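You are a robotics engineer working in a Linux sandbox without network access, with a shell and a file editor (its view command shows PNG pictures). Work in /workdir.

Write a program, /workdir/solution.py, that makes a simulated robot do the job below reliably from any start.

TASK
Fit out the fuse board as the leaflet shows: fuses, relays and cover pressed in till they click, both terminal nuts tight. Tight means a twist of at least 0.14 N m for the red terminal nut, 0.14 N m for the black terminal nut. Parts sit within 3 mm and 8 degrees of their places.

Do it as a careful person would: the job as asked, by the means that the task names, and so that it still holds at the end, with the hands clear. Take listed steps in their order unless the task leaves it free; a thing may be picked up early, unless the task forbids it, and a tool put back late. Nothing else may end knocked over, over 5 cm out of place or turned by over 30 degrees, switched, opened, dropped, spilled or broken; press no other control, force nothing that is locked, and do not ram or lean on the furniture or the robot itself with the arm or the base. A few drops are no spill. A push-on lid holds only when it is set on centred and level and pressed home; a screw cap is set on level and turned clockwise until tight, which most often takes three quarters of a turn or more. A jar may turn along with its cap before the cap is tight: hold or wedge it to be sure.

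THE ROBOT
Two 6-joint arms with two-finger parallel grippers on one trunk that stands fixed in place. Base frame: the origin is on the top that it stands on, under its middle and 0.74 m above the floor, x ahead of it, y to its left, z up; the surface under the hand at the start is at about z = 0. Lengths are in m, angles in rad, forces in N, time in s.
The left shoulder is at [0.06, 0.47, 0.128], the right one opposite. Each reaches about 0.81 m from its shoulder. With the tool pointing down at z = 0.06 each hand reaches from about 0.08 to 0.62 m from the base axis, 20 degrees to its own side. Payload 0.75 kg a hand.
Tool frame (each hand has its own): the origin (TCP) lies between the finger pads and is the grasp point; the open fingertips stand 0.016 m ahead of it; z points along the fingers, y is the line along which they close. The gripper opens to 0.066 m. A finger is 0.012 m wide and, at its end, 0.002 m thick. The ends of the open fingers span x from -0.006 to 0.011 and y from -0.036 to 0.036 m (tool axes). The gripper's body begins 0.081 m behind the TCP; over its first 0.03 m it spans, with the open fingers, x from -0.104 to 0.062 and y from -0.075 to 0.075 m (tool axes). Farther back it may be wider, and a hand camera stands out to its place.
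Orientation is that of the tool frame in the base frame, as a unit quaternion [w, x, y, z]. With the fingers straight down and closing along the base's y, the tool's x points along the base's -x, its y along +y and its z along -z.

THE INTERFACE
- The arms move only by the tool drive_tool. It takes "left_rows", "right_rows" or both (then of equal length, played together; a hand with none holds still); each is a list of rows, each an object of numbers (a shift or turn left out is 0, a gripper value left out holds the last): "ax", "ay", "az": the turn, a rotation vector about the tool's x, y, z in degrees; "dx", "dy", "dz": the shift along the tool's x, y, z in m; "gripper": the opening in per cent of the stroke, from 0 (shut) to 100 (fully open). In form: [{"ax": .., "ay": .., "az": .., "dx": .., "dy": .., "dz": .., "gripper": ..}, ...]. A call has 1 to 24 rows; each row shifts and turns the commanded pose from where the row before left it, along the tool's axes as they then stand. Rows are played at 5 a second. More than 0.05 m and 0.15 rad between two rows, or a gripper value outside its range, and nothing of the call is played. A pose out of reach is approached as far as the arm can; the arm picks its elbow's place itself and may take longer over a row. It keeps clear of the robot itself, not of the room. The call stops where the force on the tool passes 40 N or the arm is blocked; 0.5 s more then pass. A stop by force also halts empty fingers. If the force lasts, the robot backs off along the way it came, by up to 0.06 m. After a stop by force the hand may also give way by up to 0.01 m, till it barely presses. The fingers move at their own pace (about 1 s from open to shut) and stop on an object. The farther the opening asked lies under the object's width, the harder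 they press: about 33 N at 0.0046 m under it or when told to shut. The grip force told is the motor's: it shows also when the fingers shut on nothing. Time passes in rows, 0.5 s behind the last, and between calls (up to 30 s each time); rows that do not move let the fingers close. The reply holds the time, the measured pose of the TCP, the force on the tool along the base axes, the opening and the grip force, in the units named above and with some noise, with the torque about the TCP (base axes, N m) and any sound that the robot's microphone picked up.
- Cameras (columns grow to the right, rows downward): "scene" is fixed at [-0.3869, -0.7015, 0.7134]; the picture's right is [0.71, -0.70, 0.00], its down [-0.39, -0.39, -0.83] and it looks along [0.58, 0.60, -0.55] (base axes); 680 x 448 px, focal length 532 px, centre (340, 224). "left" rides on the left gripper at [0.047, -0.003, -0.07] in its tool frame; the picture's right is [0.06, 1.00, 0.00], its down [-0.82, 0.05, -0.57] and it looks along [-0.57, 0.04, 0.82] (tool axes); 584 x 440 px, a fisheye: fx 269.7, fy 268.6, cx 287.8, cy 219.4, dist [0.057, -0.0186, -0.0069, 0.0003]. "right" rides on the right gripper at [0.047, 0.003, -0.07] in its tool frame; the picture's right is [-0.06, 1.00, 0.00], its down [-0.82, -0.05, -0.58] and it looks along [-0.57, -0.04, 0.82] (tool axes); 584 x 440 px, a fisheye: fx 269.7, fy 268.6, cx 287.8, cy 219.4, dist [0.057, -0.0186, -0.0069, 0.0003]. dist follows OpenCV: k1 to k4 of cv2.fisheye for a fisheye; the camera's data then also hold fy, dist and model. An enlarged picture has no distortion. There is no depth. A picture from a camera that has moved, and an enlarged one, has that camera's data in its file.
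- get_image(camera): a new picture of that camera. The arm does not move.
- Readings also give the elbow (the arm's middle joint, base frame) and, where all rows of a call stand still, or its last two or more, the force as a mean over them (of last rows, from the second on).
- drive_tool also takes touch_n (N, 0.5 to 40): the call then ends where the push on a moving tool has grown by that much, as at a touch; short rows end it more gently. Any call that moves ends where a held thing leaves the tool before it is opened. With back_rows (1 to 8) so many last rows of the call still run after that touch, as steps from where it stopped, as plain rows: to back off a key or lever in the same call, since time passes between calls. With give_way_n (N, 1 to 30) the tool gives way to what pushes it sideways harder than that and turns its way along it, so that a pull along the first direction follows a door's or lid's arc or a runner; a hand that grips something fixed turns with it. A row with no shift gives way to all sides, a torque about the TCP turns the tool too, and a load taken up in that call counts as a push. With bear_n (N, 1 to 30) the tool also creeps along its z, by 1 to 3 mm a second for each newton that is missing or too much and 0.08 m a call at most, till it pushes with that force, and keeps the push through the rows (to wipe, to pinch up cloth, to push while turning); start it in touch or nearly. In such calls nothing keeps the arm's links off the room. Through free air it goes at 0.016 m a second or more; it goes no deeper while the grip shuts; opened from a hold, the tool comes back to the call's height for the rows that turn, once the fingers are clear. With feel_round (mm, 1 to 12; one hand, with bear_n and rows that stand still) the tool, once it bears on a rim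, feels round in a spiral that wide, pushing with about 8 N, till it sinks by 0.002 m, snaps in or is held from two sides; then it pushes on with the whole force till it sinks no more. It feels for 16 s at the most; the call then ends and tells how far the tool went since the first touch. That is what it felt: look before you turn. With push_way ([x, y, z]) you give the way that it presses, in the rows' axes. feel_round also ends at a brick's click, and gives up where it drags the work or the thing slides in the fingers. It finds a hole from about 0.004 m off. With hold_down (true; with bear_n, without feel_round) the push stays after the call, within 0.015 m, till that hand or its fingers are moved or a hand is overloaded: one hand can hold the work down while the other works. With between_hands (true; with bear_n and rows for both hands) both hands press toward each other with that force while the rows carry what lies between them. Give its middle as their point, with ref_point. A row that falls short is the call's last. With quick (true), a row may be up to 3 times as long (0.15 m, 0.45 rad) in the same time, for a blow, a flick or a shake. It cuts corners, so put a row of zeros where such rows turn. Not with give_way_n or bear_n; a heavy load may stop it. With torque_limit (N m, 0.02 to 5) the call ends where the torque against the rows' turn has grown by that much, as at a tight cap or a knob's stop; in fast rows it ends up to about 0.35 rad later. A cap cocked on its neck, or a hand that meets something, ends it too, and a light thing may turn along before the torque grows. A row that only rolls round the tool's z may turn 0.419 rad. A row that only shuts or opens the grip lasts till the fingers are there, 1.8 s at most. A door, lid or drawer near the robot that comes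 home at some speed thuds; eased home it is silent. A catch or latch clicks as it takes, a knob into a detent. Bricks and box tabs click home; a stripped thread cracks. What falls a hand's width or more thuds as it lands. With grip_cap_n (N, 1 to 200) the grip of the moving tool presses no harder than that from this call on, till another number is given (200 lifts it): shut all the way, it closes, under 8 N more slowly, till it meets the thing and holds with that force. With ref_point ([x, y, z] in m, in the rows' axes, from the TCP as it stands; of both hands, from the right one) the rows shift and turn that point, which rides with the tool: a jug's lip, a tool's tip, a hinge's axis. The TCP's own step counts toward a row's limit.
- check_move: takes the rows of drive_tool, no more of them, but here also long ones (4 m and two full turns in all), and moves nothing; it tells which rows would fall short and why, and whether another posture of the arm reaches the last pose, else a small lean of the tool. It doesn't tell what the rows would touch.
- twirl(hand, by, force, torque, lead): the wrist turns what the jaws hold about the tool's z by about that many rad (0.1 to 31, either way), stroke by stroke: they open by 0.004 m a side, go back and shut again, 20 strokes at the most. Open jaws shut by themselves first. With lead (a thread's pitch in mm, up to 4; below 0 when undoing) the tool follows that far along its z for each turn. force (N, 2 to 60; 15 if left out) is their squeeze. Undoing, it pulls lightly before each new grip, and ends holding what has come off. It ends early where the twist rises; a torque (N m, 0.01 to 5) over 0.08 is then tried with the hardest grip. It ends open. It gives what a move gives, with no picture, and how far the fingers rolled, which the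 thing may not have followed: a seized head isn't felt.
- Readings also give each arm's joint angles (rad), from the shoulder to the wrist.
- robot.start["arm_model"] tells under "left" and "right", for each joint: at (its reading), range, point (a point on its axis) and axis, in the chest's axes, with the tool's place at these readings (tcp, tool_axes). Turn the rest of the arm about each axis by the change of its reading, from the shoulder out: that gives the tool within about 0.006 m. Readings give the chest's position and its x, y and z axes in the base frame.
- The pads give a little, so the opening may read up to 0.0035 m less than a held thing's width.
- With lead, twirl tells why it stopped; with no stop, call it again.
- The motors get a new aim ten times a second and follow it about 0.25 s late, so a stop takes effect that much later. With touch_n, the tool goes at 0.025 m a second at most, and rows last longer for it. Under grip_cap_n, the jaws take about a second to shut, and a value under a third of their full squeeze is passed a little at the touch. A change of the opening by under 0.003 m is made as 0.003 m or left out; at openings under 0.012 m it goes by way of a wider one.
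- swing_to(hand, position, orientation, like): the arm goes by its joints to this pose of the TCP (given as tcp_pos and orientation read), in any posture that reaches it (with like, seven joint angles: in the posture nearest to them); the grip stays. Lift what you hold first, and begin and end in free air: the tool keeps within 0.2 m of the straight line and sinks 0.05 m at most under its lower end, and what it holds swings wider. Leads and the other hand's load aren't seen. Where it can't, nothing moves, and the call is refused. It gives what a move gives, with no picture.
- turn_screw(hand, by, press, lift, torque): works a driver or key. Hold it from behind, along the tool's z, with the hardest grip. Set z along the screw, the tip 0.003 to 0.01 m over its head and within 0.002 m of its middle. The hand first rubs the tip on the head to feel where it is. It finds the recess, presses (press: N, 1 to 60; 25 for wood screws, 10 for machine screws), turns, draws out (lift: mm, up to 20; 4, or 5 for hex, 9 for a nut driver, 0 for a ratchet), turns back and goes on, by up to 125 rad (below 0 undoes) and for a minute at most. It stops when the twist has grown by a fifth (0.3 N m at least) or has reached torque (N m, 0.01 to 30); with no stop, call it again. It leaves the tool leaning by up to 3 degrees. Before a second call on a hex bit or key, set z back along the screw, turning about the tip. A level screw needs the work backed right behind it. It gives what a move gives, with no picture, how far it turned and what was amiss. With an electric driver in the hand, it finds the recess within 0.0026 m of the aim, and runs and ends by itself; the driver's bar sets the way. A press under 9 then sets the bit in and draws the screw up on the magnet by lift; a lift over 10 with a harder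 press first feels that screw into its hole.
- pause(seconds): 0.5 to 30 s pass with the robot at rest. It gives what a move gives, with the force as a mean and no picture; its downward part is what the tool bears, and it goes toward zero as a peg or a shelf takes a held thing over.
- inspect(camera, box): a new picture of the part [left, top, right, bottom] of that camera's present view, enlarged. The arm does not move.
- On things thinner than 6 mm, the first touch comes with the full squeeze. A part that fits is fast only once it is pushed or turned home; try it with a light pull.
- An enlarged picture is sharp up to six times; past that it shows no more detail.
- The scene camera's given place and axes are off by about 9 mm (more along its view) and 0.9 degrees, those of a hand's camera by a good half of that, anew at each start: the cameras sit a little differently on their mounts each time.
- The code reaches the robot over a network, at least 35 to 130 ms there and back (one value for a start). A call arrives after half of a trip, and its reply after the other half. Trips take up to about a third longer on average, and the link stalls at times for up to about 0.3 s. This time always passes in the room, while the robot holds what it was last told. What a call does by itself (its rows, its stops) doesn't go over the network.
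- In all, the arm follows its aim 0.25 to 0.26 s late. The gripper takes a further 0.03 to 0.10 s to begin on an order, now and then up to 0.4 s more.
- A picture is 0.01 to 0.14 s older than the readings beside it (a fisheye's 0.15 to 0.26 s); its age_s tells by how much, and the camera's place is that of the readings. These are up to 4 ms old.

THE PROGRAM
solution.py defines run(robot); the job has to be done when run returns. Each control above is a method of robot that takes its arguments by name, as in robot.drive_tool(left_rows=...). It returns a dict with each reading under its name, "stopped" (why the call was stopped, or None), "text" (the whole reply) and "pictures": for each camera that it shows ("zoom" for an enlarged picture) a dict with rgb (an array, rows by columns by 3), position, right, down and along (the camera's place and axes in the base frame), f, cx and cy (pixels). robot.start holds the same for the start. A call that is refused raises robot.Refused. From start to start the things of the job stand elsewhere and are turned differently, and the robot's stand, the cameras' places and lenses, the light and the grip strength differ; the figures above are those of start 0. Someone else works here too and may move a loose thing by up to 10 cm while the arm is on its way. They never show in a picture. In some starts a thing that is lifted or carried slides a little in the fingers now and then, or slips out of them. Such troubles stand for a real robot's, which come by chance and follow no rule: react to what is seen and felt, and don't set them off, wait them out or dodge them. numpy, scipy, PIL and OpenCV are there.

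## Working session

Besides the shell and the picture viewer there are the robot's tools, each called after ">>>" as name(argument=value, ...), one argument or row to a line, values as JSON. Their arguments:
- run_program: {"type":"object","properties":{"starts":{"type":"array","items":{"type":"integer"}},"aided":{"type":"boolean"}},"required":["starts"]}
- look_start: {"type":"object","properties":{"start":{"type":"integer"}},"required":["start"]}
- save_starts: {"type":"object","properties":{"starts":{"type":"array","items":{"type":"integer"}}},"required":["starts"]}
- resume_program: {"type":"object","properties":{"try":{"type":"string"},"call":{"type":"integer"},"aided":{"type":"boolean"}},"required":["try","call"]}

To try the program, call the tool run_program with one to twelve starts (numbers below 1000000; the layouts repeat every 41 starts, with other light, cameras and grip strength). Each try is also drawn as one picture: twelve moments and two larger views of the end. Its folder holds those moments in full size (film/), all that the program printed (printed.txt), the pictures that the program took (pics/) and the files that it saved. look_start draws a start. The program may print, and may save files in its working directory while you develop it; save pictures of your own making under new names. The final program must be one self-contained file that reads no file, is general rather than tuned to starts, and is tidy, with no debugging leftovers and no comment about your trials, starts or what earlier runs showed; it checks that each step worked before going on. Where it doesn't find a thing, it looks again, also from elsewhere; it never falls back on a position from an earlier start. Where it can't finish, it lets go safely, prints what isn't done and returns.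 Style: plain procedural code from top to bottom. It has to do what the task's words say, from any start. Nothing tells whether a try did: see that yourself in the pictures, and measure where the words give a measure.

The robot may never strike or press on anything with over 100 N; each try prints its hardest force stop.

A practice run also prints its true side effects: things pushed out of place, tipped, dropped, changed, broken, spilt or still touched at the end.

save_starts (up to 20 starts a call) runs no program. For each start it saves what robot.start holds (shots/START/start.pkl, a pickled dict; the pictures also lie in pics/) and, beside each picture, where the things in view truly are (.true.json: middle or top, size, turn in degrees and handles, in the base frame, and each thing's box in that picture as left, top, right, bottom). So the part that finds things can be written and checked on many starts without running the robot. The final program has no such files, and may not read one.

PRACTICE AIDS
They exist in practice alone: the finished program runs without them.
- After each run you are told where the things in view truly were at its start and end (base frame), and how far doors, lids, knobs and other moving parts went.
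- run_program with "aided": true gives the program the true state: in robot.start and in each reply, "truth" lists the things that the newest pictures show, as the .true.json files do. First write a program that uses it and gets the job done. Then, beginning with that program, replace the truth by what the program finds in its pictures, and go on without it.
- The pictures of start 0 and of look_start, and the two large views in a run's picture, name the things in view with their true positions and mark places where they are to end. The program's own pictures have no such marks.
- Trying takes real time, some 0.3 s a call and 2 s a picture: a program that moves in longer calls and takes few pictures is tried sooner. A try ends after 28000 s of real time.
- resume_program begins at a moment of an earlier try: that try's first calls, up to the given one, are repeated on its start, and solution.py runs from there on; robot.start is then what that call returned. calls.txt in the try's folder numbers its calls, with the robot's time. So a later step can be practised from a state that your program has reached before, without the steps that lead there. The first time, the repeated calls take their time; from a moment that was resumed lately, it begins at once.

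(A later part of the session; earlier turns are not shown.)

```bash
cd /workdir/src; cat p1_arms.py p2_edges.py
```

```text
"""Fits out the fuse board: fuses, relays, terminal nuts and cover, in the leaflet's order.

The arms' readings are calibrated against the board, which is fixed. Each part is found with the
hand cameras, gripped so that it can be turned upright, measured in the fingers and put in.
Poses are 4 x 4 matrices in the base frame; lengths are in metres unless a name says otherwise.
"""
from types import SimpleNamespace as Record

import cv2
import numpy as np
from scipy.spatial.transform import Rotation

MM = 0.001
DEG = np.pi / 180
X, Y, Z = 0, 1, 2


class Setback(Exception):
    """A step did not work; it can be tried again after a new look."""


class Lost(Setback):
    """A search of the whole table did not find a part."""


# ---------------------------------------------------------------- poses

def spin(axis, angle):
    angle = np.asarray(angle, float)
    pose = np.tile(np.eye(4), angle.shape + (1, 1))
    i, j = (axis + 1) % 3, (axis + 2) % 3
    pose[..., i, i] = pose[..., j, j] = np.cos(angle)
    pose[..., j, i], pose[..., i, j] = np.sin(angle), -np.sin(angle)
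    return pose


def shift(x=0.0, y=0.0, z=0.0):
    pose = np.tile(np.eye(4), np.broadcast(x, y, z).shape + (1, 1))
    pose[..., 0, 3], pose[..., 1, 3], pose[..., 2, 3] = x, y, z
    return pose


def on_table(x, y, yaw):
    return shift(x, y) @ spin(Z, yaw)


def from_twist(twist):
    """The pose of a rotation vector followed by a translation."""
    twist = np.asarray(twist, float)
    pose = shift(twist[..., 3], twist[..., 4], twist[..., 5])
    pose[..., :3, :3] = Rotation.from_rotvec(twist[..., :3]).as_matrix()
    return pose


def to_twist(pose):
    return np.concatenate([Rotation.from_matrix(pose[..., :3, :3]).as_rotvec(), pose[..., :3, 3]], -1)


def inverse(pose):
    return np.linalg.inv(pose)


def carry(pose, points):
    return points @ np.swapaxes(pose[..., :3, :3], -1, -2) + pose[..., None, :3, 3]


def length(vectors):
    return np.linalg.norm(vectors, axis=-1)


def unit(vectors):
    return vectors / np.maximum(length(vectors), 1e-12)[..., None]


def apart(first, second):
    """Distance and angle between two poses."""
    twist = to_twist(inverse(first) @ second)
    return length(twist[..., 3:]), length(twist[..., :3])


def grid(*axes):
    return [values.ravel() for values in np.meshgrid(*axes, indexing="ij")]


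# ---------------------------------------------------------------- kinematics

UPPER_ARM, ELBOW_SET, FOREARM, HAND = 0.30594, 0.1974, 0.3, 0.2
JOINT_LOW = np.array([-2.6, -1.6, 0.14, -2.9, 0.3, -2.95])
JOINT_HIGH = np.array([2.6, 1.12, 2.9, 2.9, 2.12, 2.95])
STIFFNESS = np.array([70.0, 290.0, 230.0, 65.0, 105.0, 30.0])
FRICTION = np.array([2.2, 6.5, 6.3, 2.0, 1.8, 1.0]) * 1e-3
ELBOW_SLACK = np.array([0, 0, 0.015, 0, 0, 0])
STROKE = 0.066

# An arm's errors: joint offsets, sag under gravity, the camera's mount and the arm's foot.
OFFSETS, SAG, MOUNT, FOOT = slice(0, 6), slice(6, 10), slice(10, 16), slice(16, 22)
ERROR_SPREAD = np.r_[[0.035] * 6, 0.002, 0.003, 0.01, 0.01, [0.008] * 3, 0.004, 0.004, 0.006,
                     [0.003] * 3, 0.003, 0.003, 0.001]
NO_ERRORS = np.zeros(22)


def droop(joints, errors):
    """How far each joint truly is from its reading."""
    _, shoulder, elbow, roll, pitch, _ = np.moveaxis(joints, -1, 0)
    slope = shoulder + elbow
    hand = np.cos(pitch) * np.sin(slope) + np.sin(pitch) * np.cos(roll) * np.cos(slope)
    on_elbow = 3.2 * np.sin(slope) + 0.5 * hand
    loads = [6.0 * np.sin(shoulder + ELBOW_SET) + on_elbow - 4.0, on_elbow - 3.0,
             -0.5 * np.sin(slope) * np.sin(pitch) * np.sin(roll),
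             0.5 * (np.cos(slope) * np.sin(pitch) + np.sin(slope) * np.cos(pitch) * np.cos(roll))]
    result = np.zeros_like(joints) + errors[OFFSETS]
    result[..., 1:5] += np.stack(loads, -1) * errors[SAG]
    return result


def link_poses(arm, joints, errors=None):
    """Upper arm, forearm and tool at these joint readings."""
    errors = arm.errors if errors is None else errors
    angles = np.moveaxis(joints + droop(joints, errors), -1, 0)
    upper = arm.shoulder @ from_twist(errors[FOOT]) @ spin(Z, angles[0]) @ spin(Y, angles[1] + ELBOW_SET)
    fore = upper @ shift(z=UPPER_ARM) @ spin(Y, angles[2] - ELBOW_SET)
    tool = fore @ shift(z=FOREARM) @ spin(Z, angles[3]) @ spin(Y, angles[4]) @ spin(Z, angles[5]) @ shift(z=HAND)
    return upper, fore, tool


def tool_pose(arm, joints=None, errors=None):
    return link_poses(arm, arm.joints if joints is None else joints, errors)[2]


def solve_joints(arm, tool, errors=None):
    """The joint readings that bring the tool to a pose; NaN where it is out of reach."""
    errors = arm.errors if errors is None else errors
    wrist = inverse(arm.shoulder @ from_twist(errors[FOOT])) @ tool @ shift(z=-HAND)
    x, y, z = np.moveaxis(wrist[..., :3, 3], -1, 0)
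    span, lean, waist = length(wrist[..., :3, 3]), np.arctan2(np.hypot(x, y), z), np.arctan2(y, x)
    with np.errstate(invalid="ignore"):
        upper = lean - np.arccos((UPPER_ARM ** 2 + span ** 2 - FOREARM ** 2) / (2 * UPPER_ARM * span))
        fore = lean + np.arccos((FOREARM ** 2 + span ** 2 - UPPER_ARM ** 2) / (2 * FOREARM * span))
    rest = spin(Y, -fore) @ spin(Z, -waist) @ wrist
    angles = np.stack([waist, upper - ELBOW_SET, fore - upper + ELBOW_SET,
                       np.arctan2(rest[..., 1, 2], rest[..., 0, 2]), np.arccos(np.clip(rest[..., 2, 2], -1, 1)),
                       np.arctan2(rest[..., 2, 1], -rest[..., 2, 0])], -1)
    return angles - droop(angles - errors[OFFSETS], errors)


def joint_room(joints):
    """The distance from the nearest joint limit; negative where there is no solution."""
    return np.nan_to_num(np.minimum(joints - JOINT_LOW, JOINT_HIGH - joints).min(-1), nan=-1.0)


def push_lead(arm, joints, force):
    """How far the soft joints must be led for the tool to push with this force."""
    moved = tool_pose(arm, joints + 1e-5 * np.eye(6))[:, :3, 3] - tool_pose(arm, joints)[:3, 3]
    return moved @ force / 1e-5 / STIFFNESS


# ---------------------------------------------------------------- motion

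def camera_frame(picture):
    pose = shift(*picture["position"])
    axes = np.array([picture["right"], picture["down"], picture["along"]]).T
    pose[:3, :3] = Rotation.from_matrix(axes).as_matrix()
    return pose


def take_readings(arm, reply):
    w, x, y, z = reply[arm.name + "_orientation"]
    tool = shift(*reply[arm.name + "_tcp_pos"])
    tool[:3, :3] = Rotation.from_quat([x, y, z, w]).as_matrix()
    arm.joints = solve_joints(arm, tool, NO_ERRORS)
    arm.width = reply[arm.name + "_grip_width"]
    arm.twist = reply[arm.name + "_wrist_torque"][2]
    arm.bearing = reply[arm.name + "_wrist_force"][2]
    arm.stopped = reply["stopped"] or ("out of reach" if "out of reach" in reply["text"] else None)
    arm.sounds.append(str(reply.get("heard", "")))


def make_arm(robot, name, side, sounds):
    arm = Record(robot=robot, name=name, side=side, shoulder=shift(0.06, 0.47 * side, 0.128),
                 rest=np.array([-0.12 * side, -0.75, 1.75, 0, 1.5, 0]), errors=NO_ERRORS.copy(),
                 held=None, in_hand=None, plan=None, sounds=sounds, verdicts={})
    take_readings(arm, robot.start)
    arm.aim = arm.joints
    arm.mount = inverse(tool_pose(arm)) @ camera_frame(robot.start["pictures"][name])
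    return arm


def steps_along(arm, path):
    poses = tool_pose(arm, path, NO_ERRORS)
    return to_twist(inverse(poses[:-1]) @ poses[1:])


def as_rows(steps):
    return [dict(zip(("ax", "ay", "az", "dx", "dy", "dz"), map(float, np.r_[step[:3] / DEG, step[3:]]))) for step in steps]


def rows_through(arm, aims, pace):
    """Rows that take the commanded pose from the arm's aim through these joint values."""
    rows = []
    for start, end in zip([arm.aim, *aims], aims):
        count = 1
        while True:
            steps = steps_along(arm, np.linspace(start, end, count + 1))
            excess = max(length(steps[:, 3:]).max() / (0.047 * pace), length(steps[:, :3]).max() / 0.145,
                         np.abs(end - start).max() / count / 0.16)
            if excess <= 1:
                break
            count = max(count + 1, int(count * excess))
        rows += as_rows(steps)
    return rows


def allowed(arm, route):
    """Whether the robot lets the arm run through these joint values: it keeps a bent arm well off its own foot."""
    if max(joints[2] for joints in route) < 2.1:
        return True
    legs = [np.linspace(start, end, 24 // len(route) + 1)[1:] for start, end in zip([arm.aim, *route], route)]
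    rows, key = as_rows(steps_along(arm, np.vstack([arm.aim, *legs]))), np.round([arm.aim, *route], 3).tobytes()
    if key not in arm.verdicts:
        try:
            arm.verdicts[key] = "fall short" not in arm.robot.check_move(**{arm.name + "_rows": rows})["text"]
        except arm.robot.Refused:
            arm.verdicts[key] = False
    return arm.verdicts[key]


def drive(arm, aims, opening=None, pace=1.0, **options):
    """Command a list of joint values. Tells whether the arm got through without a stop."""
    rows = rows_through(arm, aims, pace)
    if opening is not None:
        rows[0]["gripper"] = float(np.clip(100 * opening / STROKE, 0, 100))
    for first in range(0, len(rows), 24):
        take_readings(arm, arm.robot.drive_tool(**{arm.name + "_rows": rows[first:first + 24]}, **options))
        if arm.stopped:
            arm.aim = arm.joints
            return False
    arm.aim = aims[-1]
    return True


def led_aims(arm, path):
    """The commands that take the joints along a path against their friction."""
    pull, aims = np.zeros(6), []
    for joints, step in zip(path, np.diff([arm.joints, *path], axis=0)):
        pull = np.clip(pull + step / 0.0015, -1, 1)
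        load = 6.0 * np.sin(joints[1] + ELBOW_SET) + 3.2 * np.sin(joints[1] + joints[2])
        aims.append(joints + pull * (FRICTION + 0.001 * abs(load) * np.eye(6)[1]))
    return aims


def follow(arm, path, opening=None, pace=1.0, in_air=True):
    """Run along joint readings and come to rest at the last, with the friction's lead taken off.

    The commanded pose drifts, so in free air the readings tell where it has got to.
    """
    aims = led_aims(arm, path)
    last_step = aims[-1] - (aims[-2] if len(aims) > 1 else arm.aim)
    if np.abs(last_step).max() > 0.06:
        aims.insert(-1, aims[-1] - last_step * 0.03 / np.abs(last_step).max())
    if not drive(arm, aims + [aims[-1], path[-1]], opening, pace):
        if arm.stopped != "out of reach" or apart(tool_pose(arm), tool_pose(arm, path[-1]))[0] > 0.005:
            raise Setback(f"the {arm.name} arm was stopped: {arm.stopped}")
    if in_air:
        arm.aim = arm.joints + np.clip(0.2 * (path[-1] - arm.joints), -FRICTION / 2, FRICTION / 2)


def straight(arm, goal, step=0.012):
    """Joint readings along the straight way of the tool to a pose."""
    start = tool_pose(arm)
    twist = to_twist(inverse(start) @ goal)
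    count = int(max(length(twist[3:]) / step, length(twist[:3]) / 0.1)) + 1
    path = solve_joints(arm, start @ from_twist(np.arange(1, count + 1)[:, None] / count * twist))
    if joint_room(path).min() < -0.07:
        raise Setback(f"the {arm.name} arm cannot reach there")
    return path


def glide(arm, goal, opening=None, tolerance=np.inf):
    """Move the tool straight and correct its place to within a tolerance; where it bears on something, stop pushing."""
    for _ in range(4):
        follow(arm, straight(arm, goal), opening)
        tool = tool_pose(arm)
        if arm.bearing > 8 and tool[2, 3] > goal[2, 3] + MM:
            drive(arm, [arm.aim + push_lead(arm, arm.joints, np.array([0, 0, arm.bearing]))])
            arm.aim = arm.joints
            return
        if length((goal - tool)[:3, 3] * [1, 1, 0.6]) < tolerance:
            return
        if apart(tool, goal)[1] < 0.6 * DEG:
            goal = shift(*(goal - tool)[:3, 3]) @ tool


def creep(arm, goal):
    """Move the tool slowly and straight where it may be in touch with something."""
    follow(arm, straight(arm, goal, step=0.003), in_air=False)


def set_fingers(arm, opening, squeeze=200):
    reply = arm.robot.drive_tool(**{arm.name + "_rows": [{"gripper": float(100 * opening / STROKE)}]},
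                                 grip_cap_n=squeeze)
    take_readings(arm, reply)


# ---------------------------------------------------------------- cameras

def project(lens, points):
    """Pixels of points given in the fisheye camera's frame."""
    radius = np.maximum(np.hypot(points[..., 0], points[..., 1]), 1e-9)
    angle = np.minimum(np.arctan2(radius, points[..., 2]), 1.45)
    scale = angle * np.polyval(lens.bend, angle ** 2) / radius
    return lens.centre + lens.focal * points[..., :2] * scale[..., None]


def sight_rays(lens, pixels):
    flat = (pixels - lens.centre) / lens.focal
    angle = radius = np.maximum(length(flat), 1e-9)
    for _ in range(8):
        angle = np.minimum(radius / np.polyval(lens.bend, angle ** 2), 1.45)
    return np.concatenate([flat * (np.sin(angle) / radius)[..., None], np.cos(angle)[..., None]], -1)


def camera_pose(arm, joints, errors=None):
    errors = arm.errors if errors is None else errors
    return tool_pose(arm, joints, errors) @ arm.mount @ from_twist(errors[MOUNT])


def pixels_of(view, points):
    return project(view.lens, carry(inverse(view.pose), points))


def point_at_height(view, pixels, height):
    rays = sight_rays(view.lens, np.asarray(pixels, float)) @ view.pose[:3, :3].T
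    return view.pose[:3, 3] + rays * ((height - view.pose[2, 3]) / np.minimum(rays[..., 2:], -1e-3))


def sample(image, pixels):
    pixels = np.asarray(pixels, np.float32)
    values = cv2.remap(image, pixels.reshape(len(pixels), -1, 2), None, cv2.INTER_LINEAR)
    return values.reshape(pixels.shape[:-1] + image.shape[2:])


def blur(image, sigma):
    return cv2.GaussianBlur(image, (0, 0), sigma)


def grown(mask, pixels):
    return cv2.dilate(mask.astype(np.uint8), cv2.getStructuringElement(cv2.MORPH_ELLIPSE, (2 * pixels + 1,) * 2)) > 0


def paint_hull(mask, pixels, value, grow=0):
    hull = cv2.convexHull(np.round(pixels).astype(np.int32))
    cv2.fillConvexPoly(mask, hull, value)
    if grow:
        cv2.polylines(mask, [hull], True, value, 2 * grow)


def finger_points(width, depths, across):
    """For each finger, points on its inner and outer side at these depths behind its tip, in the tool frame."""
    depth, share, outer = grid(depths, across, [0, 1])
    x = (1 - share) * (-0.6 * MM - 0.38 * depth) + share * (9.7 * MM + 0.2 * depth)
    y = width / 2 + np.where(outer, 1.5 * MM + 0.44 * depth, 0.1 * np.maximum(depth - 0.012, 0))
    return [np.stack([x, sign * y, 16.3 * MM - depth], -1) for sign in (-1, 1)]


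def make_view(arm, picture):
    lens = Record(focal=np.array([picture["f"], picture["fy"]]), centre=np.array([picture["cx"], picture["cy"]]),
                  bend=np.r_[picture["dist"][::-1], 1.0])
    rgb = picture["rgb"].astype(np.float32)
    joints = solve_joints(arm, camera_frame(picture) @ inverse(arm.mount), NO_ERRORS)
    view = Record(arm=arm, joints=joints, width=arm.width, lens=lens, rgb=rgb,
                  grey=blur(np.log(rgb.mean(2) + 12), 0.7))
    place_view(view)
    return view


def place_view(view):
    """Work out, with the present calibration, where a view was taken and what the fingers hide."""
    view.pose = camera_pose(view.arm, view.joints)
    view.free = np.zeros(view.grey.shape, np.float32)
    cv2.circle(view.free, tuple(int(c) for c in view.lens.centre), 298, 1, -1)
    tool = tool_pose(view.arm, view.joints)
    for points, side in zip(finger_points(view.width, np.arange(0, 0.08, 0.005), [0, 0.5, 1]), (-1, 1)):
        knuckle = np.stack(grid([0.0, 0.028], side * (view.width / 2 + np.array([0.015, 0.06])), [-0.03, -0.06]), -1)
        for hull in (points, np.vstack([points[-48:], knuckle])):
            paint_hull(view.free, pixels_of(view, carry(tool, hull)), 0, 2)


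def look(arm):
    reply = arm.robot.get_image(camera=arm.name)
    arm.sounds.append(str(reply.get("heard", "")))
    return make_view(arm, reply["pictures"][arm.name])


# ---------------------------------------------------------------- edge models
# A model lists points on edges, with the two faces that meet there and the way the picture
# changes across the edge (1 rising, -1 falling, 0 not used) as an outline and as a crease.

def edge_samples(start, end, first, second, signs, step):
    count = max(1, int(length(end - start) / step))
    return [[*(start + (end - start) * (k + 0.5) / count), *unit(end - start), *first, *second, *signs]
            for k in range(count)]


def prism_edges(corners_mm, bottom_mm, top_mm, top=(1, 0), bottom=(1, 0), sides=(1, 0), step_mm=4):
    corners = np.c_[corners_mm, np.zeros(len(corners_mm))] * MM
    following = np.roll(corners, -1, 0)
    normals = np.cross(unit(following - corners), [0, 0, 1])
    up, samples = np.array([0, 0, 1.0]), []
    low, high = up * bottom_mm * MM, up * top_mm * MM
    for start, end, normal, before in zip(corners, following, normals, np.roll(normals, 1, 0)):
        samples += edge_samples(start + high, end + high, up, normal, top, step_mm * MM)
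        samples += edge_samples(start + low, end + low, normal, -up, bottom, step_mm * MM)
        samples += edge_samples(start + low, start + high, before, normal, sides, step_mm * MM)
    samples = np.array(samples)
    return samples[samples[:, 12:].any(1)]


def box(x, y, half_x, half_y, bottom, top):
    """Lowest and highest corner of a box given in millimetres."""
    return np.array([[x - half_x, y - half_y, bottom], [x + half_x, y + half_y, top]]) * MM


def box_corners(solid):
    return np.stack(grid(*solid.T), -1)


def box_edges(solid, **signs):
    (x0, y0, z0), (x1, y1, z1) = solid / MM
    return prism_edges([(x0, y0), (x1, y0), (x1, y1), (x0, y1)], z0, z1, **signs)


def circle(x, y, radius, count=24):
    angles = np.arange(count) * 2 * np.pi / count
    return np.c_[x + radius * np.cos(angles), y + radius * np.sin(angles)]


def make_model(edges, solids=(), rounding=0.0, grazing=0.0):
    """grazing: a face seen at less than this slope mirrors its surroundings, so that its outline is not used."""
    return Record(edges=np.vstack(edges), solids=np.reshape(solids, (-1, 2, 3)), rounding=rounding, grazing=grazing)


def finger_model(width):
    """The outlines of both fingers as their hand's camera sees them."""
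    lines = [([-0.3, -0.2, 16.3], [-17.2, 4.7, -28.7], [-0.5, -1, 0], 2.5), ([0.7, 0, 16.3], [8.4, 0, 16.3], [0, -1, 0], 1.2),
             ([9.42, 0, 16.3], [15.85, 14.35, -15.7], [1, 1, 0], 2.0)]
    samples = []
    for mirror in ([1, -1, 1], [1, 1, 1]):
        for start, end, outward, step in lines:
            start, end = (np.array([start, end]) * MM + [0, width / 2, 0]) * mirror
            out = unit(np.cross(end - start, [0.047, 0, -0.069] - start))
            out *= np.sign(out @ np.multiply(outward, mirror))
            toward = np.cross(out, unit(end - start))
            toward *= np.sign(toward @ ([0.047, 0, -0.069] - start))
            samples += edge_samples(start, end, unit(out + toward), unit(out - toward), (1, 0), step * MM)
    return make_model([samples])


def hidden_by(solids, points, eye):
    toward = unit(eye - points) + 1e-9
    crossings = (solids[None] - (points + toward * 1.2 * MM)[:, None, None]) / toward[:, None, None]
    return (crossings.max(2).min(2) > np.maximum(crossings.min(2).max(2), 0)).any(1)


def visible_edges(model, pose, view, free):
    """The edge points in sight: pixels, directions across them, their signs, and how they move with the pose."""
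    seen = inverse(view.pose) @ pose
    eye = inverse(seen)[:3, 3]
    points, along, first, second, signs = np.split(model.edges, [3, 6, 9, 12], 1)
    facing = [(unit(eye - points) * face).sum(1) for face in (first, second)]
    outline = (facing[0] > 0) != (facing[1] > 0)
    sign = np.where(outline, signs[:, 0] * (np.maximum(*facing) > model.grazing), signs[:, 1] * (np.minimum(*facing) > 0.25))
    pixels = project(view.lens, carry(seen, points))
    keep = (sign != 0) & (sample(free, pixels) > 0.99) & (pixels > 4).all(1) & (pixels < np.array(free.shape[::-1]) - 5).all(1)
    keep[keep] = ~hidden_by(model.solids, points[keep], eye)
    away = np.where(outline[:, None], second + first, second - first)[keep]
    points, pixels = points[keep], pixels[keep]
    motion = np.stack([project(view.lens, carry(seen, points + 1e-6 * e)) - pixels for e in np.eye(3)], -1) / 1e-6
    across = unit(np.einsum("nij,nj->ni", motion, along[keep]))[:, ::-1] * [1, -1]
    across *= np.sign(np.einsum("ni,nij,nj->n", across, motion, away))[:, None]
    slope = np.einsum("ni,nij->nj", across, motion)
    pixels = pixels + across * (model.rounding * outline[keep] * length(slope))[:, None]
    return Record(pixels=pixels, across=across, sign=sign[keep], outline=outline[keep],
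                  slopes=np.c_[np.cross(points, slope), slope])


def edge_offsets(image, edges, reach, faintest):
    """How far the picture's edge lies from each edge point, in pixels; NaN where there is none."""
    if len(edges.pixels) == 0:
        return np.zeros(0)
    steps = np.arange(-reach - 1, reach + 1.1, 0.5)
    line = edges.pixels[:, None] + steps[:, None] * edges.across[:, None]
    along = edges.across[:, None, ::-1] * [1, -1]
    profile = sum(sample(image, line + k * along) for k in (-1.2, 0, 1.2)) / 3
    rise = profile[:, 2:] - profile[:, :-2]
    rise = length(rise) if rise.ndim == 3 else rise * edges.sign[:, None]
    peak = (rise[:, 1:-1] >= rise[:, :-2]) & (rise[:, 1:-1] > rise[:, 2:]) & (rise[:, 1:-1] > faintest)
    merit = peak * np.sqrt(np.abs(rise[:, 1:-1])) * np.exp(-(steps[2:-2] / reach) ** 2)
    rows, best = np.arange(len(rise)), merit.argmax(1)
    left, middle, right = (rise[rows, best + k] for k in range(3))
    offsets = steps[best + 2] + 0.25 * (left - right) / np.minimum(left - 2 * middle + right, -1e-9)
    return np.where(peak.any(1), offsets, np.nan)


def fit_edges(model, pose, shots, reaches, spread, faintest=0.03, axes=None):
    """Fit a model to (view, image, free mask) shots. spread: how far the pose may go, as a twist in some pose's axes."""
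    turn = np.eye(6) if axes is None else np.kron(np.eye(2), (inverse(axes) @ pose)[:3, :3])
    start, prior = pose, turn.T / np.square(spread) @ turn
    for reach in reaches:
        found = [visible_edges(model, pose, view, free) for view, _, free in shots]
        offsets = np.concatenate([edge_offsets(shot[1], edges, reach, faintest) for shot, edges in zip(shots, found)])
        slopes = np.vstack([edges.slopes for edges in found])[np.isfinite(offsets)]
        total, offsets = len(offsets), offsets[np.isfinite(offsets)]
        gone, step = to_twist(inverse(start) @ pose), np.zeros(6)
        for _ in range(4):
            weights = 1 / (1 + ((offsets - slopes @ step) / max(0.5, reach / 4)) ** 2) / (0.3 + reach / 4) ** 2
            knowledge = slopes.T * weights @ slopes
            step = np.linalg.solve(knowledge + prior, slopes.T * weights @ offsets - prior @ gone)
        pose = pose @ from_twist(step)
    matched = int((np.abs(offsets - slopes @ step) < 0.7).sum())
    return Record(pose=pose, knowledge=knowledge, matched=matched, share=matched / max(total, 1))


def search_edges(model, guesses, shot, reach, count=3):
    """Slide each guessed pose over the picture; return the few poses whose edges then lie best."""
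    view, image, free = shot
    soft = blur(image, 2.0)
    gradients = [cv2.Sobel(soft, -1, *order) / 8 * free for order in ((1, 0), (0, 1))]
    moves = np.stack(grid(*[np.arange(-reach, reach + 1, 2.0)] * 2), -1)
    results = []
    for guess in guesses:
        edges = visible_edges(model, guess, view, np.ones_like(free))
        some = slice(None, None, len(edges.pixels) // 120 + 1)
        spots, across = edges.pixels[some] + moves[:, None], (edges.across * edges.sign[:, None])[some]
        if len(across):
            rise = sample(gradients[0], spots) * across[:, 0] + sample(gradients[1], spots) * across[:, 1]
            scores = np.clip(rise, -0.06, 0.06).mean(1)
            before, after = sight_rays(view.lens, edges.pixels.mean(0) + np.array([[0, 0], moves[scores.argmax()]]))
            turn = from_twist(np.r_[np.cross(before, after), 0, 0, 0])
            results.append((scores.max(), view.pose @ turn @ inverse(view.pose) @ guess))
    return [pose for _, pose in sorted(results, key=lambda result: -result[0])[:count]]
```

```bash
cd /workdir/src; cat p3_things.py p4_space.py p5_survey.py
```

```text
# ---------------------------------------------------------------- the things of the job
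# The board's frame has its origin on the table under the board's middle, x toward the studs
# and y toward the back row. Sizes are in millimetres.

SLOTS = [(-106 + 33 * column, row) for row in (24, -24) for column in range(4)]
SOCKETS = [(40, -26), (40, 26)]
STUDS = [(110, -36), (110, 36)]
BOARD_BASE = box(0, 0, 139.6, 71.5, 0, 17.9)
BOARD_TABS = [box(side * 150.7, 0, 11.1, 11.9, 0, 3.9) for side in (-1, 1)]
HOUSINGS = ([box(x, y, 6.58, 17.9, 26, 38.45) for x, y in SLOTS]
            + [box(x, y, 17.55, 14.6, 26, 41.4) for x, y in SOCKETS])
BOARD = make_model(
    [box_edges(solid, bottom=(0, 0), sides=(0, 0), step_mm=5) for solid in [BOARD_BASE, *BOARD_TABS]]
    + [box_edges(solid, top=(1, -1), sides=(0, 0), step_mm=3.2) for solid in HOUSINGS]
    + [box_edges(solid, top=(-1, crease), bottom=(0, 0), sides=(0, 0), step_mm=step) for solid, crease, step in
       [(box(-28, 0, 100, 60, 20, 24), 0, 5), (box(131.7, -18.1, 5, 2.5, 17, 17.9), -1, 2.5)]]
    + [prism_edges(circle(*stud, radius), 20, top, top=(-1, crease), bottom=(0, 0), sides=(0, 0))
       for stud, radius, top, crease in [(STUDS[0], 8.05, 29.4, -1), (STUDS[1], 13.1, 26.9, 0)]],
    [BOARD_BASE, *HOUSINGS])
BOARD_OUTLINE = make_model([box_edges(BOARD_BASE, step_mm=5)] + [box_edges(solid, step_mm=12) for solid in HOUSINGS],
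                           BOARD.solids)
BOARD_SOLIDS = ([box(0, 0, 140, 72, 0, 20), box(-28, 0, 100, 60, 0, 26), box(0, 0, 162, 12, 0, 4.5), *HOUSINGS]
                + [box(0, 0, 155, 4, 0, 7)] + [box(x, y, half, half, 0, top) for x, y in STUDS for half, top in ((13, 29.5), (3, 43))])
RACK_SOLIDS = [box(-280, -10, 75, 60, 0, 8)] + [box(-332.5 + 35 * column, row, 6.6, 18.1, 0, 21) for column in range(4) for row in (20, -40)]

# The leaflet's frame has its origin under the sheet's middle and y pointing away from the reader.
LEAFLET_SHEET = shift(y=-0.0965) @ spin(X, 63.2 * DEG)
LEAFLET_FACE = box(0, 150, 215, 152, 0, 0)
LEAFLET_SOLID = box(0, 150, 215, 155, -150, 2)


def rectangle(half_x, half_y):
    return np.array([(-half_x, -half_y), (half_x, -half_y), (half_x, half_y), (-half_x, half_y)])


def make_kind(name, core, half_height, rounding, legs, **more):
    """A kind of part, in a frame at the middle of the body that is gripped, with z up as it sits on the board.

    core and half_height: the body without its rounded edges; legs: boxes for the rest of the part.
    rest: its pose on the table; ends: the turns that leave its body looking the same;
    entry, catch, dip: the heights over its seat at which it meets the board, above which it counts as
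    caught on a rim, and to which it is lowered before it is pressed.
    """
    hull = np.vstack([np.c_[core, np.full(len(core), z)] for z in (-half_height, half_height)]) * MM
    half = hull.max(0) + rounding * MM
    solids = [np.array([-half, half]), *legs]
    skin = [np.stack(grid(*[np.linspace(low, high, int((high - low) / 0.02) + 2) for low, high in solid.T]), -1) for solid in solids]
    lying = [shift(z=half[0]) @ spin(Y, 90 * DEG)] if name in ("relay", "terminal nut") else []
    return Record(name=name, rests=[more["rest"], *lying], half=half, hull=hull, solids=solids, skin=np.vstack(skin), **more,
                  model=make_model([prism_edges(core, -half_height, half_height, step_mm=1.5)], (), rounding * MM, 0.4 * (name == "fuse")),
                  legs=make_model([box_edges(leg, step_mm=1.5) for leg in legs], solids[:1]))


BLADE_Y = 8
FUSE = make_kind("fuse", rectangle(3.2, 13.2), 9.2, 1.3, [box(0, y, 0.4, 4, -23.5, -10.5) for y in (-BLADE_Y, BLADE_Y)],
                 rest=shift(z=4.5 * MM) @ spin(Y, 90 * DEG), ends=spin(Y, np.arange(2) * np.pi), entry=12.5 * MM, catch=10.3 * MM, dip=4 * MM)
RELAY = make_kind("relay", rectangle(13.2, 10.2), 12.2, 0.8, [box(0, 0, 10.7, 9.3, -23, -13)],
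                  rest=shift(z=23 * MM), ends=spin(Y, np.arange(4) * np.pi / 2), entry=15.5 * MM, catch=2 * MM, dip=-MM)
NUT = make_kind("terminal nut", circle(0, 0, 11.1), 5.3, 0.7, [box(0, 0, 7, 7, -10, -6)],
                rest=shift(z=10 * MM), ends=spin(Y, np.arange(2) * np.pi), entry=13.1 * MM, catch=9.5 * MM, dip=6.5 * MM)
COVER = make_kind("cover", rectangle(23.5, 5.5), 6.5, 1.5, [box(0, 0, 103.5, 63.5, -57, -8)],
                  rest=shift(z=57 * MM), ends=spin(Y, np.zeros(1)), entry=6 * MM, catch=3 * MM, dip=0)
NUT_HOLE = make_model([prism_edges(circle(0, 0, 3.2), 5, 6, top=(1, 1), bottom=(0, 0), sides=(0, 0))])
COVER.model = make_model([box_edges(COVER.solids[1], step_mm=3)])

# What the leaflet asks for, in its order: colour, kind and seat on the board.
FUSE_COLOURS = ["blue", "red", "orange", "green", "yellow", "green", "yellow", "orange"]
STEPS = ([(colour, FUSE, (*slot, 49.2)) for colour, slot in zip(FUSE_COLOURS, SLOTS)]
         + [(colour, RELAY, (*socket, 49)) for colour, socket in zip(("cream", "black"), SOCKETS)]
         + [(colour, NUT, (*stud, 39.4)) for colour, stud in zip(("black", "red"), STUDS)]
         + [("clear", COVER, (-28, 0, 77))])


# ---------------------------------------------------------------- room to move

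def spheres(x, y, z, radius):
    return np.stack(grid(x, y, z, [radius]), -1) * MM


HAND_BODY = np.vstack([
    spheres([-13, 13], np.linspace(-65, 65, 9), [-93], 15), spheres([-84, -62, -40], [-8, 8], [-110], 24),
    spheres([-70], [0], [-140], 30), spheres([50], [-6, 6], [-84], 17), spheres([0], [0], [-135, -165, -200], 45)])
HAND_CORNERS = np.array([[-0.084, 0, -0.11], [-0.07, 0, -0.14], [0, 0.065, -0.093], [0, -0.065, -0.093]])
FOREARM_BODY = spheres([0], [0], np.linspace(0, 260, 7), 42)
FOOT_PLATE = box(0, 0, 102, 42.3, -128, -118)


def finger_spheres(width):
    tips = finger_points(width, np.array([0, 3, 6, 10, 14, 19, 24, 30]) * MM, np.linspace(0, 1, 5))
    roots = finger_points(width, np.arange(38, 80, 9) * MM, np.linspace(0, 1, 5))
    return np.vstack([np.c_[points, np.full(len(points), radius)]
                      for group, radius in ((tips, 0), (roots, 5 * MM)) for points in group])


def obstacle(pose, solid, rounding=0.0):
    middle = pose @ shift(*solid.mean(0))
    half = (solid[1] - solid[0]) / 2
    return Record(inward=inverse(middle), half=half, rounding=rounding, middle=middle[:3, 3],
                  reach=np.abs(middle[:3, :3]) @ half + rounding + 0.04)


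def foot_plates(arm):
    """The four poses of the strips that make up an arm's eight-sided foot."""
    return arm.shoulder @ from_twist(arm.errors[FOOT]) @ spin(Z, np.arange(4) * 45 * DEG)


def obstacles_for(job, arm, ignore=None, planning=False):
    """All that an arm must keep clear of. Plans reckon with the other arm at rest."""
    other = job.arms[1] if arm is job.arms[0] else job.arms[0]
    upper, fore, tool = link_poses(other, other.rest if planning else other.joints)
    found = [obstacle(upper, box(0, 0, 0, 0, 0, 306), 0.06), obstacle(fore, box(0, 0, 0, 0, 0, 300), 0.06),
             obstacle(tool, box(-20, 0, 80, 70, -200, 0), 0.03),
             obstacle(np.eye(4), box(0, 0, 0, 0, 0, 900), 0.028), obstacle(np.eye(4), box(0, 0, 22, 22, 0, 60), 0.028),
             obstacle(arm.shoulder, box(-50, 0, 75, 25, -128, 0), 0.05)]
    found += [obstacle(pose, FOOT_PLATE, 0.003) for pose in foot_plates(arm)]
    found += [obstacle(pose, solid) for pose, solids in job.fixtures.values() for solid in solids]
    return found + [obstacle(part.pose, solid) for part in job.parts
                    if part.pose is not None and part is not ignore and part is not arm.held
                    for solid in part.kind.solids]


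def gaps(centres, radii, obstacles, floor=0.0):
    """The least distance of each set of spheres from the table and the obstacles, up to 4 cm."""
    points, sizes = centres.reshape(-1, 3), np.broadcast_to(radii, centres.shape[:-1]).ravel()
    gap = np.minimum(points[:, 2] - sizes - floor, 0.04)
    low, high = points.min(0) - sizes.max(), points.max(0) + sizes.max()
    x, y, z = np.ascontiguousarray(points.T)
    for thing in obstacles:
        if (thing.middle + thing.reach < low).any() or (thing.middle - thing.reach > high).any():
            continue
        near = np.flatnonzero(z - sizes < thing.middle[2] + thing.reach[2])
        near = near[(np.abs(x[near] - thing.middle[0]) < thing.reach[0] + sizes[near])
                    & (np.abs(y[near] - thing.middle[1]) < thing.reach[1] + sizes[near])]
        beyond = np.abs(carry(thing.inward, points[near])) - thing.half
        distance = length(np.maximum(beyond, 0)) + np.minimum(beyond.max(1), 0)
        gap[near] = np.minimum(gap[near], distance - thing.rounding - sizes[near])
    return gap.reshape(centres.shape[:-1]).min(-1)


def clearance(arm, joints, width, obstacles, load=None, fingers=True):
    """The room around the arm at each set of joint readings; load: points of a held part, in the tool frame."""
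    result = np.full(len(joints), -1.0)
    usable = joint_room(joints) > -0.1
    if usable.any():
        _, fore, tool = link_poses(arm, joints[usable])
        hand = np.vstack([HAND_BODY] + [finger_spheres(width)] * fingers + ([] if load is None else [np.c_[load, 0 * load[:, 0]]]))
        centres = np.concatenate([carry(tool, hand[:, :3]), carry(fore, FOREARM_BODY[:, :3])], 1)
        corners = carry(inverse(fore) @ tool, HAND_CORNERS)
        off_forearm = 2 * (length(corners - np.clip(corners, [0, 0, 0], [0, 0, 0.26])).min(1) - 0.055)
        result[usable] = np.minimum(off_forearm, gaps(centres, np.r_[hand[:, 3], FOREARM_BODY[:, 3]], obstacles))
    return result


def load_of(arm):
    return None if arm.held is None else carry(arm.in_hand, arm.held.kind.skin)


def effort(start, goal):
    return (np.abs(goal - start) * [2, 2, 2, 1, 1, 0.6]).sum(-1)


def route_is_free(arm, route, obstacles, margin):
    """Whether a route keeps a margin from everything, but for its ends, where the margin grows."""
    joints = np.vstack([np.linspace(start, end, int(effort(start, end) / 0.09) + 2) for start, end in zip(route, route[1:])])
    room = clearance(arm, joints, arm.width, obstacles, load_of(arm))
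    needed = np.minimum(room[0] + margin * effort(joints[0], joints), room[-1] + margin * effort(joints[-1], joints))
    return (room >= np.minimum(needed - 0.002, margin)).all() and (room[1:-1] > -1).all()


def ways_out(arm, joints):
    """Postures above and behind a posture."""
    tool, ways = tool_pose(arm, joints), np.array([0.03, 0.07, 0.14])
    raised = solve_joints(arm, np.concatenate([shift(z=ways) @ tool, tool @ shift(z=-ways)]))
    lifted = joints - np.outer([0.02, 0.15, 0.35, 0.6], np.eye(6)[1])
    return [way for way in [*raised, *lifted, joints - 0.25 * np.eye(6)[4]] if joint_room(way) > -0.05]


def travel(job, arm, goal, opening=None):
    """Go to a set of joint readings, lifting the arm over whatever is in the way."""
    obstacles = obstacles_for(job, arm)
    for margin in (0.025, 0.008, 0.002):
        exits, entries = ([way for way in ways_out(arm, end) if route_is_free(arm, [end, way], obstacles, margin)]
                          for end in (arm.joints, goal))
        routes = sorted(([first, last] for first in exits for last in entries),
                        key=lambda route: effort(np.array([arm.joints, *route]), np.array([*route, goal])).sum())
        for index in job.random.integers(len(routes), size=120) if routes else ():
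            first, last = routes[index]
            middle = first + job.random.uniform(0.2, 0.8) * (last - first) + job.random.normal([0, -0.3, 0, 0, 0, 0], 0.35)
            routes.append([first, np.clip(middle, JOINT_LOW, JOINT_HIGH), last])
        for route in [[], *routes]:
            if route_is_free(arm, [arm.joints, *route, goal], obstacles, margin) and allowed(arm, [*route, goal]):
                return follow(arm, [*route, goal], opening)
    raise Setback(f"the {arm.name} arm finds no free way")


def use(job, arm):
    """Get the other arm out of this one's way."""
    other = job.arms[1] if arm is job.arms[0] else job.arms[0]
    if effort(other.joints, other.rest) > 0.4:
        travel(job, other, other.rest)


def viewpoints(arm, target, distance, slants):
    """Joint readings from which the camera sees a point just above the fingertips, and the camera's places."""
    bearing, slant, roll = grid(np.arange(12) * 30 * DEG, np.array(slants) * DEG, np.arange(18) * 20 * DEG)
    camera = (shift(*target) @ spin(Z, bearing) @ spin(Y, slant) @ shift(z=distance)
              @ spin(X, np.pi) @ spin(Z, roll) @ spin(X, -17 * DEG))
    joints = solve_joints(arm, camera @ inverse(arm.mount @ from_twist(arm.errors[MOUNT])))
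    reachable = joint_room(joints) > 0.05
    return joints[reachable], camera[reachable, :3, 3]


# ---------------------------------------------------------------- calibration on the board

def misfits(arm, sightings, values):
    """How badly a place of the board and a set of the arm's errors explain each sighting."""
    joints, errors = np.array([s.joints for s in sightings]), values[3:]
    tools = tool_pose(arm, joints, errors)
    objects = np.where(np.array([s.of_board for s in sightings])[:, None, None], on_table(*values[:3]), tools)
    seen = tools @ arm.mount @ from_twist(errors[MOUNT]) @ np.array([s.seen for s in sightings])
    return np.einsum("nij,nj->ni", np.array([s.weight for s in sightings]), to_twist(inverse(seen) @ objects))


def calibrate(job):
    """Find the board's place and the arms' errors that best explain all sightings of the board and the fingers."""
    values = np.r_[job.board_place, job.arms[0].errors, job.arms[1].errors]
    prior = np.r_[1, 1, 1, ERROR_SPREAD ** -2, ERROR_SPREAD ** -2]
    for tolerated in (1000, 15, 5):
        normal, pull = np.diag(prior), -prior * np.r_[0, 0, 0, values[3:]]
        for arm, own in zip(job.arms, (np.r_[0:25], np.r_[0:3, 25:47])):
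            sightings = [s for s in job.sightings if s.arm is arm]
            if sightings:
                now = misfits(arm, sightings, values[own])
                slopes = np.stack([misfits(arm, sightings, values[own] + 1e-6 * e) - now for e in np.eye(25)], -1) / 1e-6
                trust = 1 / (1 + (length(now) / tolerated) ** 2)
                normal[np.ix_(own, own)] += np.einsum("n,nki,nkj->ij", trust, slopes, slopes)
                pull[own] -= np.einsum("n,nki,nk->i", trust, slopes, now)
        values = values + np.linalg.solve(normal, pull)
    job.board_place, job.board = values[:3], on_table(*values[:3])
    job.arms[0].errors, job.arms[1].errors = values[3:].reshape(2, -1)


def add_sighting(job, view, fit, of_board):
    floor = np.diag(np.r_[[0.08 * DEG] * 3, [0.3 * MM if of_board else 0.1 * MM] * 3] ** 2)
    doubt = 4 * inverse(fit.knowledge + np.eye(6)) + floor
    job.sightings.append(Record(arm=view.arm, joints=view.joints, of_board=of_board,
                                seen=inverse(view.pose) @ fit.pose, weight=np.linalg.cholesky(inverse(doubt)).T))


def sight_fingers(job, view):
    """Calibrate the camera's mount on the open fingers."""
    model, shot, tool = finger_model(view.width), (view, view.grey, np.ones_like(view.free)), tool_pose(view.arm, view.joints)
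    depth, turn = grid(np.arange(-15, 16, 3) * MM, np.array([-1.5, 0, 1.5]) * DEG)
    fits = [fit_edges(model, guess, [shot], [6, 4, 3, 2, 1.5], np.r_[[0.02] * 3, [0.005] * 3], 0.1)
            for guess in search_edges(model, tool @ shift(z=depth) @ spin(Z, turn), shot, 44)]
    best = max(fits, key=lambda fit: fit.matched)
    if best.share > 0.6:
        add_sighting(job, view, best, False)
    return best


def fit_board(job, view, wide=False):
    """Where the board is as this view has it, or None."""
    free = view.free.copy()
    for part in job.parts:
        if part.pose is not None and part.kind is not COVER:
            pose = tool_pose(view.arm, view.joints) @ view.arm.in_hand if part is view.arm.held else part.pose
            paint_hull(free, pixels_of(view, carry(pose, part.kind.skin)), 0, 2)
    shot = view, view.grey, free

    def best_fit(guesses):
        fits = [fit_edges(BOARD, guess, [shot], [5, 4, 3, 3, 2, 2, 1.5], np.r_[[0.05] * 3, [0.02] * 3]) for guess in guesses]
        return max(fits, key=lambda fit: fit.matched * fit.share)

    if len(visible_edges(BOARD, job.board, view, free).pixels) < (330 if wide else 140):
        return None
    if wide:
        height, yaw = grid(np.arange(-2, 3) * 0.008, np.arange(-4, 5) * 2 * DEG)
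        best = best_fit(search_edges(BOARD_OUTLINE, job.board @ shift(z=height) @ spin(Z, yaw), shot, 44, 4))
        best = best_fit(best.pose @ shift(x=np.array([-0.033, 0, 0.033])))
    else:
        best = best_fit([job.board, *search_edges(BOARD, [job.board], shot, 8)])
    return best if best.share > 0.62 and best.matched > 100 else None


# ---------------------------------------------------------------- maps of the table

MAP_STEP = 0.003
MAP_X, MAP_Y = np.arange(-0.1, 0.72, MAP_STEP), np.arange(-0.62, 0.68, MAP_STEP)


def table_map(views, images, height):
    """The views' images laid on a level plane and merged; rows run along x and columns along y."""
    points = np.stack(np.meshgrid(MAP_X, MAP_Y, [height], indexing="ij"), -1)[:, :, 0]
    total, weights = 0, 0
    for view, image in zip(views, images):
        pixels = pixels_of(view, points)
        weight = sample(view.free, pixels) * unit(view.pose[:3, 3] - points)[..., 2] ** 6
        total, weights = total + weight * sample(image, pixels), weights + weight
    return (total / (weights + 0.002)).astype(np.float32)


def best_rectangle(evidence, size, yaws, region):
    """The place and turn at which a rectangle stands out most from its surroundings in a table map."""
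    x, y = np.meshgrid(MAP_X, MAP_Y, indexing="ij")
    allowed = (x > region[0]) & (x < region[1]) & (y > region[2]) & (y < region[3])
    reach = np.arange(-70, 71) * MAP_STEP
    best = -np.inf, None
    for yaw in yaws:
        along = np.abs(reach[:, None] * np.cos(yaw) + reach * np.sin(yaw)) - size[0] / 2
        across = np.abs(reach * np.cos(yaw) - reach[:, None] * np.sin(yaw)) - size[1] / 2
        beyond = np.maximum(along, across)
        inside, around = beyond < 0, (beyond > 0) & (beyond < 0.02)
        kernel = (inside / inside.sum() - 0.7 * around / around.sum()).astype(np.float32)
        scores = np.where(allowed, cv2.filter2D(evidence, -1, kernel), -np.inf)
        if scores.max() > best[0]:
            best = scores.max(), np.array([x.flat[scores.argmax()], y.flat[scores.argmax()], yaw])
    return best


def darkness(view):
    return np.clip((np.percentile(view.grey, 80) - view.grey) / 0.8, 0, 1)


def centred_on_print(views, sheet):
    """Slide the leaflet sideways until its four columns of pictures lie where the views show them."""
    across, up = np.meshgrid(np.arange(-0.28, 0.281, 0.004), np.arange(0.03, 0.25, 0.008))
    spots = carry(sheet, np.stack([across, up, 0 * up], -1))
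    shades = np.array([sample(darkness(view), pixels_of(view, spots)) for view in views])
    weights = np.array([sample(view.free, pixels_of(view, spots)) * (unit(view.pose[:3, 3] - spots) @ sheet[:3, 2]) ** 2
                        for view in views])
    profile = (weights * shades).sum((0, 1)) / (weights.sum((0, 1)) + 0.1)
    scores = np.convolve(profile, 0.3 - np.cos(np.linspace(-4 * np.pi, 4 * np.pi, 103)), "valid")
    return sheet @ shift(x=across[0, 51 + scores.argmax()])


def find_leaflet(job, views):
    """Find the leaning plane on which the views agree about the print, and the sheet's place along it."""
    across, up = np.meshgrid(np.arange(-0.48, 0.48, 0.008), np.arange(0.025, 0.28, 0.008))
    points = np.stack([across, up, 0 * up], -1)
    prints = [np.clip(blur(view.grey, 2) - blur(view.grey, 7), -0.15, 0.15) * (blur(view.free, 7) > 0.97) for view in views]

    def agreement(x, yaw):
        spots = carry(on_table(x, 0, yaw) @ LEAFLET_SHEET, points)
        seen = np.array([sample(image, pixels_of(view, spots)) for view, image in zip(views, prints)])
        columns = ((seen.sum(0) ** 2 - (seen ** 2).sum(0)) / np.maximum((seen != 0).sum(0), 1)).sum(0)
        return np.convolve(columns, np.ones(52), "same")

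    x, yaw = 0.6, -90 * DEG
    for step, count in ((0.014, 10), (0.004, 3)):
        steps = np.arange(-count, count + 1) * step
        x, yaw = max(zip(*grid(x + steps, yaw + 3.5 * steps[np.abs(steps) < 0.08])), key=lambda place: agreement(*place).max())
    sums = agreement(x, yaw)
    sheet = on_table(x, 0, yaw) @ shift(x=across[0, sums > 0.95 * sums.max()].mean()) @ LEAFLET_SHEET
    job.fixtures["leaflet"], job.leaflet_found = (centred_on_print(views, sheet), [LEAFLET_SOLID]), True


# ---------------------------------------------------------------- looking around

def sight_board(job, view):
    """Let a view improve the calibration, if the board or the open fingers show in it."""
    seen = [sighting.of_board for sighting in job.sightings if sighting.arm is view.arm]
    if seen.count(False) < 3 and view.width > 0.06:
        sight_fingers(job, view)
        calibrate(job)
        place_view(view)
    if "board" not in job.fixtures:
        evidence = table_map([view], [darkness(view)], 0.02)
        _, job.board_place = best_rectangle(evidence, (0.28, 0.144), np.arange(-126, -53, 3) * DEG, (0.15, 0.5, -0.3, 0.3))
        job.board = on_table(*job.board_place)
    fit = fit_board(job, view, wide=seen.count(True) < 3)
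    if fit is not None:
        add_sighting(job, view, fit, True)
        calibrate(job)
        job.fixtures["board"] = job.board, BOARD_SOLIDS + RACK_SOLIDS
        place_view(view)
    return fit


def glance(job, arm, target, distance, slants, unlike=(), room=0.02):
    """Look at a point from the handiest free place, and from another side than the given views. None if there is none."""
    joints, eyes = viewpoints(arm, target, distance, slants)
    costs = effort(arm.joints, joints) + 0.3 / (joint_room(joints) + 0.2)
    for view in unlike:
        costs += 60 * np.maximum(unit(eyes - target) @ unit(view.pose[:3, 3] - target) - 0.75, 0)
    obstacles, order = obstacles_for(job, arm, planning=True), np.argsort(costs)
    for first in range(0, len(order), 40):
        some = order[first:first + 40]
        sight_lines = target + np.linspace(0.03 / distance, 1, 14)[:, None] * (eyes[some] - target)[:, None]
        free = clearance(arm, joints[some], STROKE, obstacles, load_of(arm)) > room
        free &= (gaps(sight_lines, 0, obstacles) > 0.004) | (gaps(target[None, None], 0, obstacles, -1) < -0.012)
        for goal in joints[some[free]]:
            if allowed(arm, [arm.rest, goal + ELBOW_SLACK]):
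                use(job, arm)
                travel(job, arm, goal, None if arm.held else STROKE)
                view = look(arm)
                sight_board(job, view)
                view.balanced, view.blobs, view.target = balanced(job, view), {}, target
                return view
    return None


def survey(job):
    """Calibrate both arms on the board and find the leaflet. Returns the views taken."""
    job.fixtures = {"leaflet": (on_table(0.47, 0, -90 * DEG) @ LEAFLET_SHEET, [LEAFLET_SOLID * [2.5, 1, 1]]),
                    "unseen": (np.eye(4), [box(300, 0, 400, 700, -70, 70)])}
    views = []
    for arm in job.arms:
        own = []
        for _ in range(9):
            seen = sum(sighting.of_board and sighting.arm is arm for sighting in job.sightings)
            if seen >= 4:
                break
            target = job.board[:3, 3] + [0, 0, 0.03] if seen else np.r_[job.random.normal([0.3, -0.03], 0.02 * len(own)), 0]
            view = glance(job, arm, target, 0.23 if seen else 0.35, [10, 25, 40] if seen else [5, 15], own[-3:])
            own += [view] if view else []
        if seen < 2:
            raise Setback(f"the {arm.name} hand's camera does not find the board")
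        views += own + [glance(job, arm, np.array([0.56, 0.08 * arm.side, 0.08]), 0.36, [35, 50])]
    views = [view for view in views if view]
    for view in views:
        place_view(view)
    find_leaflet(job, views)
    del job.fixtures["unseen"]
    return views
```

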